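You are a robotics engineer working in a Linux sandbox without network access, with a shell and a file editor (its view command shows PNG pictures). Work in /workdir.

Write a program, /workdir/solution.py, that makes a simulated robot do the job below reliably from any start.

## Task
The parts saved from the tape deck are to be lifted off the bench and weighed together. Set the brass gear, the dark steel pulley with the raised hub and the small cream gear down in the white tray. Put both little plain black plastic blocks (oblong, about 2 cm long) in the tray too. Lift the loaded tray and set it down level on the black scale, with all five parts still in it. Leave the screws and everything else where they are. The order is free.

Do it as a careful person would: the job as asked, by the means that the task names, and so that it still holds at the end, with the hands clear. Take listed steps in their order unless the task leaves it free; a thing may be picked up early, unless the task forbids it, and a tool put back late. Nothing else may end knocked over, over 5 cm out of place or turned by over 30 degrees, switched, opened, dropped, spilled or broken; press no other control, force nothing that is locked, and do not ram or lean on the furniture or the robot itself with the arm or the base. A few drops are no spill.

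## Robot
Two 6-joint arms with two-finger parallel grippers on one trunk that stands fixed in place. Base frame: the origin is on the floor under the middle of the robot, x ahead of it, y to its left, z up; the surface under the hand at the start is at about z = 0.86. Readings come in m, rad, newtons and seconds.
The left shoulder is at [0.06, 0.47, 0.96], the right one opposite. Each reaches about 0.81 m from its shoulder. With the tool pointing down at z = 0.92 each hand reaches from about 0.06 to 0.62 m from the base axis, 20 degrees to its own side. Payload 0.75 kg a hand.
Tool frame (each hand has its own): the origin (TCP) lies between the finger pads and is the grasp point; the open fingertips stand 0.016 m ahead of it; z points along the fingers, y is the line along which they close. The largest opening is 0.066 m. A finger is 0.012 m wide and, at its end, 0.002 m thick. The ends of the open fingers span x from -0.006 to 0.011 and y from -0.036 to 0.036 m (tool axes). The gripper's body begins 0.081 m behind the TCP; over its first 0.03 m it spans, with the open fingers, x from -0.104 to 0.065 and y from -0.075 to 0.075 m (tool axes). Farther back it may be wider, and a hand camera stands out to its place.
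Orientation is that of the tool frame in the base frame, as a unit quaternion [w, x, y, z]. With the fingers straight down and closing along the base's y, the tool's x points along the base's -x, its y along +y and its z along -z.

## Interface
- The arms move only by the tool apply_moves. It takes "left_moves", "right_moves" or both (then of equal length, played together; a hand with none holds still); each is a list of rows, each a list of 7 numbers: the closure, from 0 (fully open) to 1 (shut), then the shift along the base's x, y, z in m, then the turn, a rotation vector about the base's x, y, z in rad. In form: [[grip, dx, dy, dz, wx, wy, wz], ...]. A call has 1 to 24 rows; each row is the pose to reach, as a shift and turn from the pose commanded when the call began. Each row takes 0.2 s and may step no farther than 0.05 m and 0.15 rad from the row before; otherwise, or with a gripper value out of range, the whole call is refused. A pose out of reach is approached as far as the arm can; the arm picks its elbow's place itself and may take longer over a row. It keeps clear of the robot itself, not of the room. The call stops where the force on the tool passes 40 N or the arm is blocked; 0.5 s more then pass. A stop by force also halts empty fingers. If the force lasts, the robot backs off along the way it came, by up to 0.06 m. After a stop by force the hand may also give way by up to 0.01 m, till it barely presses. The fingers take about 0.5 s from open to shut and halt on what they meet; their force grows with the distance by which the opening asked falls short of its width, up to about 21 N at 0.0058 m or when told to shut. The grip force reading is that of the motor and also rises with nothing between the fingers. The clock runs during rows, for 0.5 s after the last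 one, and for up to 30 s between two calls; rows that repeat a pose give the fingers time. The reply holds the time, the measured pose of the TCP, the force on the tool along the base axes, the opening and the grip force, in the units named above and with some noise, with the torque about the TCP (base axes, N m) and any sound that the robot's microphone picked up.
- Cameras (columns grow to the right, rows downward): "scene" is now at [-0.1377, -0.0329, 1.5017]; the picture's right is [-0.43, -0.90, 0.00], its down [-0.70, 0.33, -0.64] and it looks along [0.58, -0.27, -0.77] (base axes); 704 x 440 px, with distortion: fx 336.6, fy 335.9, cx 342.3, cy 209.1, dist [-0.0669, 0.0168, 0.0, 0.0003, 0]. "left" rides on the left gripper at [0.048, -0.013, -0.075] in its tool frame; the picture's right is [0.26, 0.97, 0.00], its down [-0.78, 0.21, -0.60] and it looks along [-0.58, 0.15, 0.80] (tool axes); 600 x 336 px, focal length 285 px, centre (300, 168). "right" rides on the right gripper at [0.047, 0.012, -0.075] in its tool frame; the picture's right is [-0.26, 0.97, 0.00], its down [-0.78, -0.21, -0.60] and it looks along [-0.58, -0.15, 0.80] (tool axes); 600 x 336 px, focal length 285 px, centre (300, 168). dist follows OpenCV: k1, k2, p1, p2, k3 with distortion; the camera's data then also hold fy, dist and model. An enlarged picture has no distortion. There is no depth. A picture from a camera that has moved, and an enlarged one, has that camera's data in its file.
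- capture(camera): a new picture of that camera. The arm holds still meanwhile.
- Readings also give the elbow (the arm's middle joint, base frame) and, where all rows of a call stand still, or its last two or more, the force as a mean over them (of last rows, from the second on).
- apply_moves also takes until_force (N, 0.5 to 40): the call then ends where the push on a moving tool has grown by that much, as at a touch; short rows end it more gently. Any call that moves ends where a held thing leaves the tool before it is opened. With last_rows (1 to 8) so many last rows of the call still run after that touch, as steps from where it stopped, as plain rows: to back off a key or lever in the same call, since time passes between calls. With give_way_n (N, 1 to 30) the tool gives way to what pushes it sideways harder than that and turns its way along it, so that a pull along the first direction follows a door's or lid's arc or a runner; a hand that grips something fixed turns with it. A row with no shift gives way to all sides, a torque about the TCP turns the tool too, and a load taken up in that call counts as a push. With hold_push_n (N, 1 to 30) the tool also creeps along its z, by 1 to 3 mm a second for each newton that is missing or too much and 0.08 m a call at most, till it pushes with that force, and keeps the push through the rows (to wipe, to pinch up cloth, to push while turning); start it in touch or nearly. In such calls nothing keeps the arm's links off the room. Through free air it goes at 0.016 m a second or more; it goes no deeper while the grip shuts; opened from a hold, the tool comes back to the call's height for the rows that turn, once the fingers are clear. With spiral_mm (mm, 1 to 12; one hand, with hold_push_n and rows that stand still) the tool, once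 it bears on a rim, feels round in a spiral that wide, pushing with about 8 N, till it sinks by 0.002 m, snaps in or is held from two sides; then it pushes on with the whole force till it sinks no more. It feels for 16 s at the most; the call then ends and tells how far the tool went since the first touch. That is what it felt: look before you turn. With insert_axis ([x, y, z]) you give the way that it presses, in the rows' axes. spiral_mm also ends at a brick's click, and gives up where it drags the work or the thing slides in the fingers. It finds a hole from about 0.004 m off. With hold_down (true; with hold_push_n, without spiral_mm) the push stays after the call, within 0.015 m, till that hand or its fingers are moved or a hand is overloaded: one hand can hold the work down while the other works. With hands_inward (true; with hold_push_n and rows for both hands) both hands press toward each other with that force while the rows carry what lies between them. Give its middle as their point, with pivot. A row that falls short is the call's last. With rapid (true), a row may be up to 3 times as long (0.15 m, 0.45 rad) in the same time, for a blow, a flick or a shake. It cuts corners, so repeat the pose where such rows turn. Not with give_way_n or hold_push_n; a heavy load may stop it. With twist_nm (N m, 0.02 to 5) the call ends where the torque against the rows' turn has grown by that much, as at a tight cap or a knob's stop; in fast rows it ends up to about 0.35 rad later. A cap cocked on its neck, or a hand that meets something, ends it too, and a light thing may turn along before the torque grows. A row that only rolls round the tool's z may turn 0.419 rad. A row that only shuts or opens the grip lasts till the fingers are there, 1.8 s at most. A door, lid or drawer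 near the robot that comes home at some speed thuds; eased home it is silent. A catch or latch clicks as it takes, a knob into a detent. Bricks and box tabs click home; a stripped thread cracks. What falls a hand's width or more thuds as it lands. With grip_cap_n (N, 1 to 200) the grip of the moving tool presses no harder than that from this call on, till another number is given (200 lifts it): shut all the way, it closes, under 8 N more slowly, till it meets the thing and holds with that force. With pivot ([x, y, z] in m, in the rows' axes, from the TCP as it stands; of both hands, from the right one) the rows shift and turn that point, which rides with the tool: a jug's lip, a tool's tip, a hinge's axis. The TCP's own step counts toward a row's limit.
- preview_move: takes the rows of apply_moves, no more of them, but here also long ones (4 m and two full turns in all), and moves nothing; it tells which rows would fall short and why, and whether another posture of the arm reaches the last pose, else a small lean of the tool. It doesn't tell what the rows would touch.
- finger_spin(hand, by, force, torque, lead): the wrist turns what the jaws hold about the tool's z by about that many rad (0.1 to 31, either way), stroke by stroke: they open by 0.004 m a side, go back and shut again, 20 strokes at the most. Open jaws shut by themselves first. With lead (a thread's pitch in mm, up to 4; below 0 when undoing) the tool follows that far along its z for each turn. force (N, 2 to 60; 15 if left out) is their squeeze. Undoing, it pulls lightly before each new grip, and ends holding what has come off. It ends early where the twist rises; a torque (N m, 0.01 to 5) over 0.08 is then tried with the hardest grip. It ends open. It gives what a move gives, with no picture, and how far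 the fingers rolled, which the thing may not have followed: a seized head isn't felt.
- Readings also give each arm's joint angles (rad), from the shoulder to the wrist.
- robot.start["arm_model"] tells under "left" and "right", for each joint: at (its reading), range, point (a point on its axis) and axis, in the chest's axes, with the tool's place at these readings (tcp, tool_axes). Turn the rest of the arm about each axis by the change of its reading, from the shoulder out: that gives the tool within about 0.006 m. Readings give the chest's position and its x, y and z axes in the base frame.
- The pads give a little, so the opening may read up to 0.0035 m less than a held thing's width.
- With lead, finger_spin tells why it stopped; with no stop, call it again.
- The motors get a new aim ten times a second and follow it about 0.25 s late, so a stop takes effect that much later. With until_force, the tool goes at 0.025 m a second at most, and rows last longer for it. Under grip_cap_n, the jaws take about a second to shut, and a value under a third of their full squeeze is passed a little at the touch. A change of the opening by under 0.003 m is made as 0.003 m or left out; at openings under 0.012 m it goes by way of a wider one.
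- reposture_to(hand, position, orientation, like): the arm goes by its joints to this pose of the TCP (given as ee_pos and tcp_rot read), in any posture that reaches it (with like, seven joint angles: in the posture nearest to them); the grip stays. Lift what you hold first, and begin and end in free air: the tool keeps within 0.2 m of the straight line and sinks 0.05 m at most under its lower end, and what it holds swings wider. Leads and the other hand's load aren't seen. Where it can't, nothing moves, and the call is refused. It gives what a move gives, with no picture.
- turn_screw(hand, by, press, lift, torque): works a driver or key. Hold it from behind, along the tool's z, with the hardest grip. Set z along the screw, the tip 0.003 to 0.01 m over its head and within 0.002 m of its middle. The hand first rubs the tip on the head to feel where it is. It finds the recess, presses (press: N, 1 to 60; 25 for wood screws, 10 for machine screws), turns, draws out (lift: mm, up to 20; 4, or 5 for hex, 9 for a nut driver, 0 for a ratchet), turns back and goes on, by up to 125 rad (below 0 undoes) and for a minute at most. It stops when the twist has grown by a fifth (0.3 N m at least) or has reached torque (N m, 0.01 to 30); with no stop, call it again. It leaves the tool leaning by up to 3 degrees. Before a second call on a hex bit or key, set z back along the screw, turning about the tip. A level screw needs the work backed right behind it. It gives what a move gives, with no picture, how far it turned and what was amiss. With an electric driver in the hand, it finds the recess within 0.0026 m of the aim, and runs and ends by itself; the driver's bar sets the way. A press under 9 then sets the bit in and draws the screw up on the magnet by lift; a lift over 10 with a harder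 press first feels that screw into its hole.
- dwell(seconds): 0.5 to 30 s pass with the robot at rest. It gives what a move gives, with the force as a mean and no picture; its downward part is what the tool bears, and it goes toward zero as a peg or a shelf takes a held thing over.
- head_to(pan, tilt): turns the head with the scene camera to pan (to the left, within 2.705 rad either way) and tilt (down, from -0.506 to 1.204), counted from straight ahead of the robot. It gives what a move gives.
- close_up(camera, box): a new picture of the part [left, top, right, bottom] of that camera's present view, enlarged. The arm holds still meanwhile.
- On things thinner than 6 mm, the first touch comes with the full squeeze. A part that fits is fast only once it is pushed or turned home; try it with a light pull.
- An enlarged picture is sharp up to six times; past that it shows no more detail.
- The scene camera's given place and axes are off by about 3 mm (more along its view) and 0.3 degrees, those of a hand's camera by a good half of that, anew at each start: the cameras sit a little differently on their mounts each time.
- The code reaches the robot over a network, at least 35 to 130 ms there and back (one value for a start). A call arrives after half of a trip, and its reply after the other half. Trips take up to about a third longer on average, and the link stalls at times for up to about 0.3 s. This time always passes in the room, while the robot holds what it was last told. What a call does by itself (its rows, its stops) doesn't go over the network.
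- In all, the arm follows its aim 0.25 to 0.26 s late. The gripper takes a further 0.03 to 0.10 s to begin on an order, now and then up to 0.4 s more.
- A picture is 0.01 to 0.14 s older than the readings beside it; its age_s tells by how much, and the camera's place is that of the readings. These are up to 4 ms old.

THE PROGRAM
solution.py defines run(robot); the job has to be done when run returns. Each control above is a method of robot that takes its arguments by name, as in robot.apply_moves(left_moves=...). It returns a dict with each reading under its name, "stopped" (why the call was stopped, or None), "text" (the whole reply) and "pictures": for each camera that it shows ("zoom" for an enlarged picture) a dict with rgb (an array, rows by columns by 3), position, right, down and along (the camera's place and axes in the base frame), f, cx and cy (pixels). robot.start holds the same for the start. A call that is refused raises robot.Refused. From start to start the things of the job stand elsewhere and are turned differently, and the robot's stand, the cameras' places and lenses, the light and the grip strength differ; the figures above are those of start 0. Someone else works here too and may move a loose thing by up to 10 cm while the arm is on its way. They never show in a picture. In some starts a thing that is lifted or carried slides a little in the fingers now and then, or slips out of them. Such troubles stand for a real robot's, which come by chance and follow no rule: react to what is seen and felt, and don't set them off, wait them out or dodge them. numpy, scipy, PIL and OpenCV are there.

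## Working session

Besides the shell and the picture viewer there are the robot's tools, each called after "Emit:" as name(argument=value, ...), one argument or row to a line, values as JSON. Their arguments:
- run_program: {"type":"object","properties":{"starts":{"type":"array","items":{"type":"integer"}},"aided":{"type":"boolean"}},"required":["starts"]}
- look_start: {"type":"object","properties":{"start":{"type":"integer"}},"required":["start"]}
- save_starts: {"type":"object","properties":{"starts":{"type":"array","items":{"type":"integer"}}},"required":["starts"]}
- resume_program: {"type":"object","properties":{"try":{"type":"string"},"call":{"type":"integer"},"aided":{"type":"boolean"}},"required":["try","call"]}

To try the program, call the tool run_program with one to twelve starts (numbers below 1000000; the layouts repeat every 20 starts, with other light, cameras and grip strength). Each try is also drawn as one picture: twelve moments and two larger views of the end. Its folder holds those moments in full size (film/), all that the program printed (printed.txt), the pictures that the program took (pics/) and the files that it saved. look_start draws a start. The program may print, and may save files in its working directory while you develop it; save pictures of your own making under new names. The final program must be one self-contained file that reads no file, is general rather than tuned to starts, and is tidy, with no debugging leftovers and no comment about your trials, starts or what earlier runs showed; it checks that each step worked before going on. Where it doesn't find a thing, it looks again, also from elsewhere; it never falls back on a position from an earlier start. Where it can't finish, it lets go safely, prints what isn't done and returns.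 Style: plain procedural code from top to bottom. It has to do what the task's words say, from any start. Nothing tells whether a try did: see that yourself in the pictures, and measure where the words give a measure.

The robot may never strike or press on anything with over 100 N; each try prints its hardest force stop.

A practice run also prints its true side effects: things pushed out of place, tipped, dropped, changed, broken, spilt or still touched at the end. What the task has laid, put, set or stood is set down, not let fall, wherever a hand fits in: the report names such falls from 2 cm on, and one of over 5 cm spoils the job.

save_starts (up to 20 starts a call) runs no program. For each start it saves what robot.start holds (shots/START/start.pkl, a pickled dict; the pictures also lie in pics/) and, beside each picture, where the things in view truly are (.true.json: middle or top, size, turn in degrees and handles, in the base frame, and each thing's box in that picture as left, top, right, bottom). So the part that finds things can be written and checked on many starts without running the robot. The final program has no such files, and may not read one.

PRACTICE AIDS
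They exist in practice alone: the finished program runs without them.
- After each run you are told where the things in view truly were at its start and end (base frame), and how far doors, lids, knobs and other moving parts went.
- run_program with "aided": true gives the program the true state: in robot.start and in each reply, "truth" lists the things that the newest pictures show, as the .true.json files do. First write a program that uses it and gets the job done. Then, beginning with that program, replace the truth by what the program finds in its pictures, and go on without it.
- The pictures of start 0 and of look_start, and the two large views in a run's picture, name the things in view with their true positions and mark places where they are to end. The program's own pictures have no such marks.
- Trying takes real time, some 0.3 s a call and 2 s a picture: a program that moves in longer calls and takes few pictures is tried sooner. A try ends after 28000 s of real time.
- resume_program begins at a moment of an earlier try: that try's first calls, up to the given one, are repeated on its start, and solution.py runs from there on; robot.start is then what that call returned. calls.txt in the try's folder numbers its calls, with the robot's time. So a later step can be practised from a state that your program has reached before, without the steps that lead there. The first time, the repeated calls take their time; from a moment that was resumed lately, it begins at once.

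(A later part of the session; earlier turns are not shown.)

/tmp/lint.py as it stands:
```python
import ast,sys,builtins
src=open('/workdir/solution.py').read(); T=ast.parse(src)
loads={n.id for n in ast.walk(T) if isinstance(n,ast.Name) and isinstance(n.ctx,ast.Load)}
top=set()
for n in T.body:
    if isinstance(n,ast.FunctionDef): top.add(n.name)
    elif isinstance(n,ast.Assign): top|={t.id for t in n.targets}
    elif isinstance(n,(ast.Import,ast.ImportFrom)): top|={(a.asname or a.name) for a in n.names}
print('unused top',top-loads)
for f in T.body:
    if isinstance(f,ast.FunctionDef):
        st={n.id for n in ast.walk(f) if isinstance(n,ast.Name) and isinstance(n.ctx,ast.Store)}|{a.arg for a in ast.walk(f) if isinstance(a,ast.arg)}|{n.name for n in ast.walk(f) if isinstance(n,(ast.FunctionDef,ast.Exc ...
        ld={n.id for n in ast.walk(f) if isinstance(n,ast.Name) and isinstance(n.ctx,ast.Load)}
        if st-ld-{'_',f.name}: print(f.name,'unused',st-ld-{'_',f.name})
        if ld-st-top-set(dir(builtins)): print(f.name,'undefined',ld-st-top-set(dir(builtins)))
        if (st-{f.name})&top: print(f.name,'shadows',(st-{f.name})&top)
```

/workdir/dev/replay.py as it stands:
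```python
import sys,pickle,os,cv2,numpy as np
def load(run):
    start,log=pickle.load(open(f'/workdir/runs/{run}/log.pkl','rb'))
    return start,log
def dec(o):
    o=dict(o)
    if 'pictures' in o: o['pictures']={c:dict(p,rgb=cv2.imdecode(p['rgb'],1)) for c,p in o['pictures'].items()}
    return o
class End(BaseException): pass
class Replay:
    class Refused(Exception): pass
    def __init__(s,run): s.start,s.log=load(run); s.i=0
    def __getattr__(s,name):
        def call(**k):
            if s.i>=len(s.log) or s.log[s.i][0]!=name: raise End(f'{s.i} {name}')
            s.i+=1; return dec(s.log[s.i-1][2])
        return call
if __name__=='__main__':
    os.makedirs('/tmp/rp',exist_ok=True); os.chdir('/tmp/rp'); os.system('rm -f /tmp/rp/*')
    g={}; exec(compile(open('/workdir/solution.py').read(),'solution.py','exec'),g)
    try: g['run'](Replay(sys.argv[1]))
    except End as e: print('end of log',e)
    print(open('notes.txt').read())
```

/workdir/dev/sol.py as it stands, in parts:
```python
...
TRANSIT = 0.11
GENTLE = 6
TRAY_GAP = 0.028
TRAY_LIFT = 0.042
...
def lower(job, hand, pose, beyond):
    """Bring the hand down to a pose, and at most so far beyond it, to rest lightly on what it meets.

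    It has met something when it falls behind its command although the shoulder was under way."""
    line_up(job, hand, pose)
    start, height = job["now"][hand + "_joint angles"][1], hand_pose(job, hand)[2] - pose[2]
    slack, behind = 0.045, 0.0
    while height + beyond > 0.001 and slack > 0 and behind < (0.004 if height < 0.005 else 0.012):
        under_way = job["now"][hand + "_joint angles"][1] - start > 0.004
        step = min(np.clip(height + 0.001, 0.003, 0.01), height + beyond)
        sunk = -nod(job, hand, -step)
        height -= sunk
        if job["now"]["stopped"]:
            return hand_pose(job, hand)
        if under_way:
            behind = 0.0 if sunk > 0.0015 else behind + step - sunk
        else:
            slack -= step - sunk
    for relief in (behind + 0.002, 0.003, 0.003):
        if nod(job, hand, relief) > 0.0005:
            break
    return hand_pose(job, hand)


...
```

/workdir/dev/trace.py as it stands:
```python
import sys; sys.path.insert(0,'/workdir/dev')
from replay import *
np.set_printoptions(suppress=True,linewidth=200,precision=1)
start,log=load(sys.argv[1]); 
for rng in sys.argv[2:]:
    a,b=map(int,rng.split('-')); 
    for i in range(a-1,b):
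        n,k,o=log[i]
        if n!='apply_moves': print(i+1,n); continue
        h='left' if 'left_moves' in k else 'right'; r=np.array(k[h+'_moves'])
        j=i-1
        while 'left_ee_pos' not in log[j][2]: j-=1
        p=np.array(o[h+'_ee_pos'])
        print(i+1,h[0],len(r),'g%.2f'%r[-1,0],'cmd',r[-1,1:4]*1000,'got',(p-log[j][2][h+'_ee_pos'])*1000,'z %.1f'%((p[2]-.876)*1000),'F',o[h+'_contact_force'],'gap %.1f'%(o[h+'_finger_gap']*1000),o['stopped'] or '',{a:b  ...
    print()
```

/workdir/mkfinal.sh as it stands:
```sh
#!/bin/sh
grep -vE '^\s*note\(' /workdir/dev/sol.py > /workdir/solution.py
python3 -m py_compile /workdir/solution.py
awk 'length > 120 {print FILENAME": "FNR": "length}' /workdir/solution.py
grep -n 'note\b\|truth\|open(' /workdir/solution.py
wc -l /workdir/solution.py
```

```bash
cd /workdir; sed -n 25,40p runs/021_start518/notes.txt | cut -c1-220; echo ...; sed -n 105,130p runs/021_start518/notes.txt | cut -c1-220; python3 dev/trace.py 021_start518 335-346 | cut -c1-240
```

```text
[64] plan gear l0.0:9.2 l0.2:5.5 l0.3:2.0 l0.5:2.6 l0.6:3.2
[64] transfer left [ 0.326  0.207  0.86  -0.78   0.35   0.   ] [ 0.382 -0.071  0.864 -1.034  0.35   0.   ]
[68] sight gear [-0.7  4.2  0. ] 0.578
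[78] down [ 2.284 -2.06   1.148] [ 0.042  0.246 -0.19 ]
[79] sight gear [ 0.967 -1.636  0.   ] 0.4601
[80] gap 0.0364 0.036 32.7
[81] STOPPED stopped in row 8 (left hand): the held thing left the tool; the commanded pose is now the measured one
[93] tray [ 0.364 -0.035  0.86 ] 104.2 0.9063
[93] in tray gear 0.06752
[93] in tray pulley 0.9779
[93] in tray pinion 0.3472
[93] in tray block 0.0374
[93] in tray block 0.0374
[93] survey gear 0.330 0.206, pinion 0.510 0.186, block 0.482 -0.040, block 0.547 -0.151,
[93] plan gear l0.0:9.2 l0.2:5.5 l0.3:2.0 l0.5:2.6 l0.6:3.2
[93] transfer left [ 0.33   0.206  0.86  -0.524  0.35   0.   ] [ 0.382 -0.071  0.864 -1.034  0.35   0.   ]
...
[307] in tray gear 0.8723
[307] in tray pulley 0.9744
[307] in tray pinion 1
[307] in tray block 0.9625
[307] in tray block 0.9492
[307] weigh 1.741 right [ 0.308 -0.051  0.864  1.833  0.     0.   ] [ 0.387 -0.275  0.882 -0.74   0.     0.   ]
[311] again tray 7.893 0.5347 0.522
[312] hover 
[320] down [-0.628 -0.603  0.727] [-0.282 -0.295 -0.357]
[321] gap 0.002
[335] again scale 1.515 0.4295 0.4272
[341] STOPPED stopped in row 2 (right hand): the force on the tool passed its limit at 40 N (the readings are from after the stop); the commanded pose is now the measured one
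[341] set [ 0.8 -0.3  5.5] [-0.566  1.035 -0.206]
[352] again scale 14.09 0.4169 0.389
[353] tray [ 0.35  -0.313  0.878] 137.4 0.7938
[353] in tray gear 0.8846
[353] in tray pulley 1
[353] in tray pinion 1
[353] in tray block 0.8373
[353] in tray block 0.8344
335 close_up
336 r 2 g1.00 cmd [ -0.8  -0.5 -10. ] got [-0.4 -1.3 -2. ] z 44.2 F [3.3, 2.9, 1.5] gap 2.0  
337 r 2 g1.00 cmd [ -0.9  -0.6 -10. ] got [-1.  -0.5 -6. ] z 38.2 F [-4.5, -0.8, 1.8] gap 2.0  
338 r 2 g1.00 cmd [ -1.   -0.6 -10. ] got [-0.7 -0.9 -7.7] z 30.5 F [0.2, -0.4, 6.1] gap 2.0  
339 r 2 g1.00 cmd [ -1.2  -0.8 -10. ] got [ 0.2 -0.1 -0.3] z 30.2 F [-14.0, -9.1, 17.6] gap 2.0  
340 r 2 g1.00 cmd [ -1.2  -0.8 -10. ] got [ 0.5  0.4 -2. ] z 28.2 F [-13.6, -7.8, 28.5] gap 2.0  
341 r 2 g1.00 cmd [-1.  -0.6 -8.2] got [ 0.5 -0.3 -1.7] z 26.5 F [0.6, -0.6, 4.1] gap 2.0 stopped in row 2 (right hand): the force on the tool passed its limit at 40 N (the readings are from after the stop); the commanded pose is now the me
342 r 2 g0.73 cmd [0. 0. 0.] got [-0.3  0.4  0. ] z 26.5 F [-2.4, 1.1, 0.3] gap 18.0  {'grip_cap_n': 200}
343 r 6 g0.73 cmd [ 3.7  2.4 30. ] got [ 1.8  1.6 18.8] z 45.3 F [2.1, 1.5, -8.3] gap 18.0  
344 r 3 g0.73 cmd [-1.8 -1.5 73.9] got [-0.2  0.  72.2] z 117.5 F [-1.6, 0.9, -9.3] gap 18.0  
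345 r 7 g0.73 cmd [-127.3 -226.    91. ] got [-124.9 -224.1   98.9] z 216.4 F [1.3, 0.1, -9.6] gap 18.0  
346 close_up
```

```bash
cd /workdir; cat dev/trace.py; sed -n 1130,1145p dev/sol.py; cat dev/wrap.py | head -70
```

```text
import sys; sys.path.insert(0,'/workdir/dev')
from replay import *
np.set_printoptions(suppress=True,linewidth=200,precision=1)
start,log=load(sys.argv[1]); 
for rng in sys.argv[2:]:
    a,b=map(int,rng.split('-')); 
    for i in range(a-1,b):
        n,k,o=log[i]
        if n!='apply_moves': print(i+1,n); continue
        h='left' if 'left_moves' in k else 'right'; r=np.array(k[h+'_moves'])
        j=i-1
        while 'left_ee_pos' not in log[j][2]: j-=1
        p=np.array(o[h+'_ee_pos'])
        print(i+1,h[0],len(r),'g%.2f'%r[-1,0],'cmd',r[-1,1:4]*1000,'got',(p-log[j][2][h+'_ee_pos'])*1000,'z %.1f'%((p[2]-.876)*1000),'F',o[h+'_contact_force'],'gap %.1f'%(o[h+'_finger_gap']*1000),o['stopped'] or '',{a:b for a,b in k.items() if 'moves' not in a} or '')
    print()
           "offsets": {hand: np.zeros(6) for hand in SHOULDER}, "mount": {hand: np.zeros(3) for hand in SHOULDER}}
    try:
        undone = work(job)
    except robot.Refused as refusal:
        undone = ["the robot refused a call (%s)" % refusal]
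        for hand in SHOULDER:
            set_down(job, hand)
    print("Not done: " + "; ".join(undone) if undone else "The tray stands on the scale with all five parts in it.")


# ======================= development only =======================
import pickle as _pk, time as _tm, traceback as _tb
np.set_printoptions(suppress=True, precision=3, linewidth=200)
_LOG, _F, _N = [], [], [0]
def _fmt(a):
    if isinstance(a, (float, np.floating)): return '%.4g' % a
    if isinstance(a, np.ndarray): return str(np.round(a, 1 if np.abs(a).max() > 4 else 3))
    return str(a)
def note(tag, *a, view=None, thing=None, job=None):
    _F[0].write('[%d] %s %s\n' % (_N[0], tag, ' '.join(map(_fmt, a)))); _F[0].flush()
    if view is not None:
        im = view['rgb'][..., ::-1].copy()
        if thing is not None:
            for uv in project(view, silhouette(view, solid(thing), 40)[0]):
                if np.abs(uv).max() < 2000: cv2.circle(im, tuple(np.int32(np.round(uv))), 1, (0, 255, 0), -1)
        cv2.putText(im, '%d %s' % (_N[0], tag), (4, 16), 0, 0.55, (255, 255, 0), 2)
        cv2.imwrite('v%03d_%s.jpg' % (_N[0], tag), im)
    if job is not None:
        im = job['flat'][..., ::-1].copy()
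        im[job['clutter']] = im[job['clutter']] // 2 + np.uint8([120, 0, 0])
        im[job['bulk']] = im[job['bulk']] // 2 + np.uint8([0, 90, 0])
        for t in [job['tray'], job['scale']] + job['loose'] + job['loaded']:
            c = np.int32((solid(t)[:, 1::-1] - MAP_ORIGIN[::-1]) / CELL)
            cv2.polylines(im, [cv2.convexHull(c)], True, (0, 0, 255), 1)
        cv2.imwrite('m%03d.jpg' % _N[0], im[::-1, ::-1])
class _Spy:
    def __init__(s, r): s.r, s.start, s.Refused = r, r.start, r.Refused
    def __getattr__(s, name):
        def call(**k):
            o = getattr(s.r, name)(**k); _N[0] += 1
            _LOG.append((name, k, {a: ({c: {x: (cv2.imencode('.png', y)[1] if x == 'rgb' else y) for x, y in p.items()} for c, p in b.items()} if a == 'pictures' else b) for a, b in o.items()}))
            if o.get('stopped'): note('STOPPED', o['stopped'])
            return o
        return call
_run = run
def run(robot):
    _F.append(open('notes.txt', 'w'))
    try: _run(_Spy(robot))
    except Exception: print(_tb.format_exc()[-900:])
    _pk.dump((robot.start, _LOG), open('log.pkl', 'wb'))
```

```bash
cd /workdir; for d in runs/021_*; do echo $d $(grep -c ' transfer ' $d/notes.txt) transfers $(grep -c ' weigh ' $d/notes.txt) weigh $(grep -c 'held thing left' $d/notes.txt) slips $(wc -l < $d/calls.txt) calls; grep ' set ' $d/notes.txt | tail -1; done
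```

```text
runs/021_start510 6 transfers 1 weigh 0 slips 340 calls
[328] set [ 1.63  -1.68   1.249] [0.36  0.235 0.666]
runs/021_start511 6 transfers 1 weigh 0 slips 324 calls
[312] set [ 1.405 -0.087  1.061] [-0.183  0.517 -0.075]
runs/021_start512 5 transfers 1 weigh 0 slips 344 calls
[332] set [-0.067 -0.382 -0.045] [0.025 0.208 0.58 ]
runs/021_start513 6 transfers 1 weigh 0 slips 350 calls
[338] set [ 3.7 -0.7  8.1] [ 0.17   0.013 -1.245]
runs/021_start514 5 transfers 1 weigh 0 slips 323 calls
[311] set [-0.646 -0.954 -1.12 ] [-0.221  0.054  0.135]
runs/021_start515 5 transfers 1 weigh 0 slips 336 calls
[324] set [ 0.722 -0.502 -1.113] [-0.466 -0.1   -0.371]
runs/021_start516 5 transfers 1 weigh 0 slips 313 calls
[301] set [-1.002  0.357 -0.833] [ 0.112  1.217 -0.12 ]
runs/021_start517 5 transfers 1 weigh 0 slips 312 calls
[300] set [-0.541 -2.738  0.572] [-0.347  0.419 -0.943]
runs/021_start518 7 transfers 1 weigh 1 slips 353 calls
[341] set [ 0.8 -0.3  5.5] [-0.566  1.035 -0.206]
runs/021_start519 6 transfers 1 weigh 0 slips 316 calls
[304] set [ 1.197 -3.35  -1.538] [-0.051 -0.619  0.374]
```

```bash
cd /workdir; cat > /tmp/lowstat.py <<'E'
import sys,glob,re; sys.path.insert(0,'/workdir/dev')
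from replay import *
import os
np.set_printoptions(suppress=True,linewidth=200,precision=1)
for d in sorted(glob.glob('runs/021_*'))+sorted(glob.glob('runs/019_*')):
    name=os.path.basename(d)
    try: start,log=load(name)
    except Exception as e: continue
    for line in open(d+'/notes.txt'):
        m=re.match(r'\[(\d+)\] (set|down) \[(.*?)\]',line)
        if not m: continue
        end=int(m.group(1)); seq=[]
        i=end-1
        while i>0 and log[i][0]=='apply_moves' and len(seq)<11:
            n,k,o=log[i]; h='left' if 'left_moves' in k else 'right'; r=np.array(k[h+'_moves'])
            j=i-1
            while 'left_ee_pos' not in log[j][2]: j-=1
            seq.append((r[-1,3]*1000,(o[h+'_ee_pos'][2]-log[j][2][h+'_ee_pos'][2])*1000,o[h+'_contact_force'][2]))
            i-=1
        seq=seq[::-1]
        mx=max(s[2] for s in seq)
        gray=[s for s in seq if s[0]<0 and 1.5<-s[1]<0.3*-s[0]]
        if mx>16: print(name,m.group(2),m.group(3).split()[2],'maxF',mx,' '.join('%.0f/%.1f/%.0f'%s for s in seq))
E
python3 /tmp/lowstat.py
```

```text
021_start510 set 1.249 maxF 16.1 -10/-0.8/3 -10/-9.1/2 -10/-9.4/4 -6/-3.9/8 -3/0.0/11 -3/0.0/16 8/-0.1/6 3/0.0/3 3/0.0/3
021_start512 down 2.219 maxF 16.3 0/-6.3/-0 -0/0.3/-2 -10/-8.3/4 -10/-11.3/2 -9/-6.2/6 -3/0.0/11 -3/-0.1/16 8/0.1/11 3/0.0/3 3/0.0/2
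021_start512 set -0.045 maxF 17.7 -10/-2.3/3 -10/-9.5/4 -10/-9.0/5 -4/-3.4/7 -3/-0.2/13 -3/-0.2/18 8/0.1/10 3/0.1/4 3/0.3/1
021_start513 down 1.892 maxF 16.8 0/0.1/-4 0/-0.2/3 -10/-5.8/6 -10/-12.7/-2 -10/-7.7/2 -6/-2.8/2 -3/-0.1/17 -3/0.0/6 8/0.0/8 3/0.0/8 3/-0.1/4
021_start513 set 8.1 maxF 21.5 -10/0.0/3 -10/-5.4/5 -10/-11.3/3 -9/-0.2/12 -9/0.2/22 20/-0.2/9 3/0.0/5 3/0.0/2
021_start515 down 1.622 maxF 17.0 0/-6.5/3 0/0.5/-1 -10/-9.5/1 -10/-9.9/0 -8/-6.1/4 -3/0.0/14 -3/0.0/17 8/0.1/6 3/0.8/-1
021_start518 set 5.5 maxF 28.5 -10/-2.0/2 -10/-6.0/2 -10/-7.7/6 -10/-0.3/18 -10/-2.0/28 -8/-1.7/4
019_start400 down 7.6 maxF 16.4 -0/-8.0/-1 -0/0.1/0 -10/-10.0/-3 -10/-5.4/5 -10/-1.6/9 -9/0.0/13 -9/-0.2/16 19/0.0/9 3/0.1/8 3/0.0/6
019_start400 down 6.4 maxF 16.6 0/-5.6/-4 0/0.3/-3 -10/-10.0/-3 -10/-6.2/4 -10/-4.8/4 -8/0.0/11 -8/0.0/17 17/-0.2/10 3/0.0/7 3/0.0/6
019_start400 down 6.2 maxF 17.0 0/5.5/1 -10/-0.8/2 -10/-1.2/2 -10/-6.1/3 -10/-11.0/0 -10/-4.8/4 -8/0.1/10 -8/-0.3/17 17/-0.1/6 3/0.0/9 3/0.0/6
019_start400 down 6.4 maxF 18.8 0/4.1/0 -10/-2.4/2 -10/-0.7/2 -10/-3.1/3 -10/-12.7/0 -10/-5.9/6 -8/0.0/8 -8/-0.1/19 17/-0.1/12 3/0.0/9 3/0.1/6
019_start400 down -0.419 maxF 19.1 -10/-11.0/7 -10/-11.6/-1 -10/-9.5/3 -3/-2.0/6 -3/-0.2/12 -3/-0.1/19 8/0.1/9 3/0.0/3 3/0.3/-0
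019_start405 down 0.946 maxF 18.7 -10/-11.4/6 -10/-10.6/2 -10/-8.4/7 -3/0.0/11 -3/0.0/19 8/-0.1/6 3/-0.1/6 3/-0.1/6
019_start407 down 1.465 maxF 19.6 0/-5.4/-0 0/0.1/-2 -10/-9.5/0 -10/-9.4/1 -9/-6.8/8 -3/-0.1/16 -3/-0.1/20 8/0.1/8 3/0.1/6 3/0.1/-5
019_start407 set -0.592 maxF 18.9 -10/-1.2/4 -10/-9.5/4 -10/-11.3/4 -5/-4.6/6 -3/-0.2/12 -3/0.0/19 8/0.1/2 3/0.0/-1 3/0.0/-7
019_start413 down 5.8 maxF 25.5 -10/-10.9/4 -10/-10.2/4 -10/-3.6/11 -7/-0.1/18 -7/0.0/26 16/-0.1/16 3/0.1/13 3/0.0/9
```

```bash
cd /workdir; python3 - <<'E'
p='dev/sol.py'; s=open(p).read()
old='''            behind = 0.0 if sunk > 0.0015 else behind + step - sunk
'''
new='''            free = sunk > 0.0015 and job["now"][hand + "_contact_force"][2] < FIRM_TOUCH
            behind = 0.0 if free else behind + step - sunk
'''
assert s.count(old)==1; s=s.replace(old,new)
old='GENTLE = 6\n'; assert s.count(old)==1; s=s.replace(old,old+'FIRM_TOUCH = 20\n')
open(p,'w').write(s)
E
./mkfinal.sh; python3 /tmp/lint.py; wc -l solution.py; grep -n "note(\|open(\|pickle\|truth" solution.py; grep -n "#" solution.py | grep -v -- "-----"
```

```text
1123 /workdir/solution.py
unused top {'run'}
1123 solution.py
16:# Every thing is a stack of rounded slabs: (length, width, corner radius, bottom, top).
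32:# The top view of the bench: its near right corner, its size in cells, and the size of a cell.
37:RIGHT_END = -0.6  # Parts are sought no farther to the right, where the arm would have to fold back.
55:# Outlines of the right hand's open fingertips as its camera sees them, in the tool frame.
```

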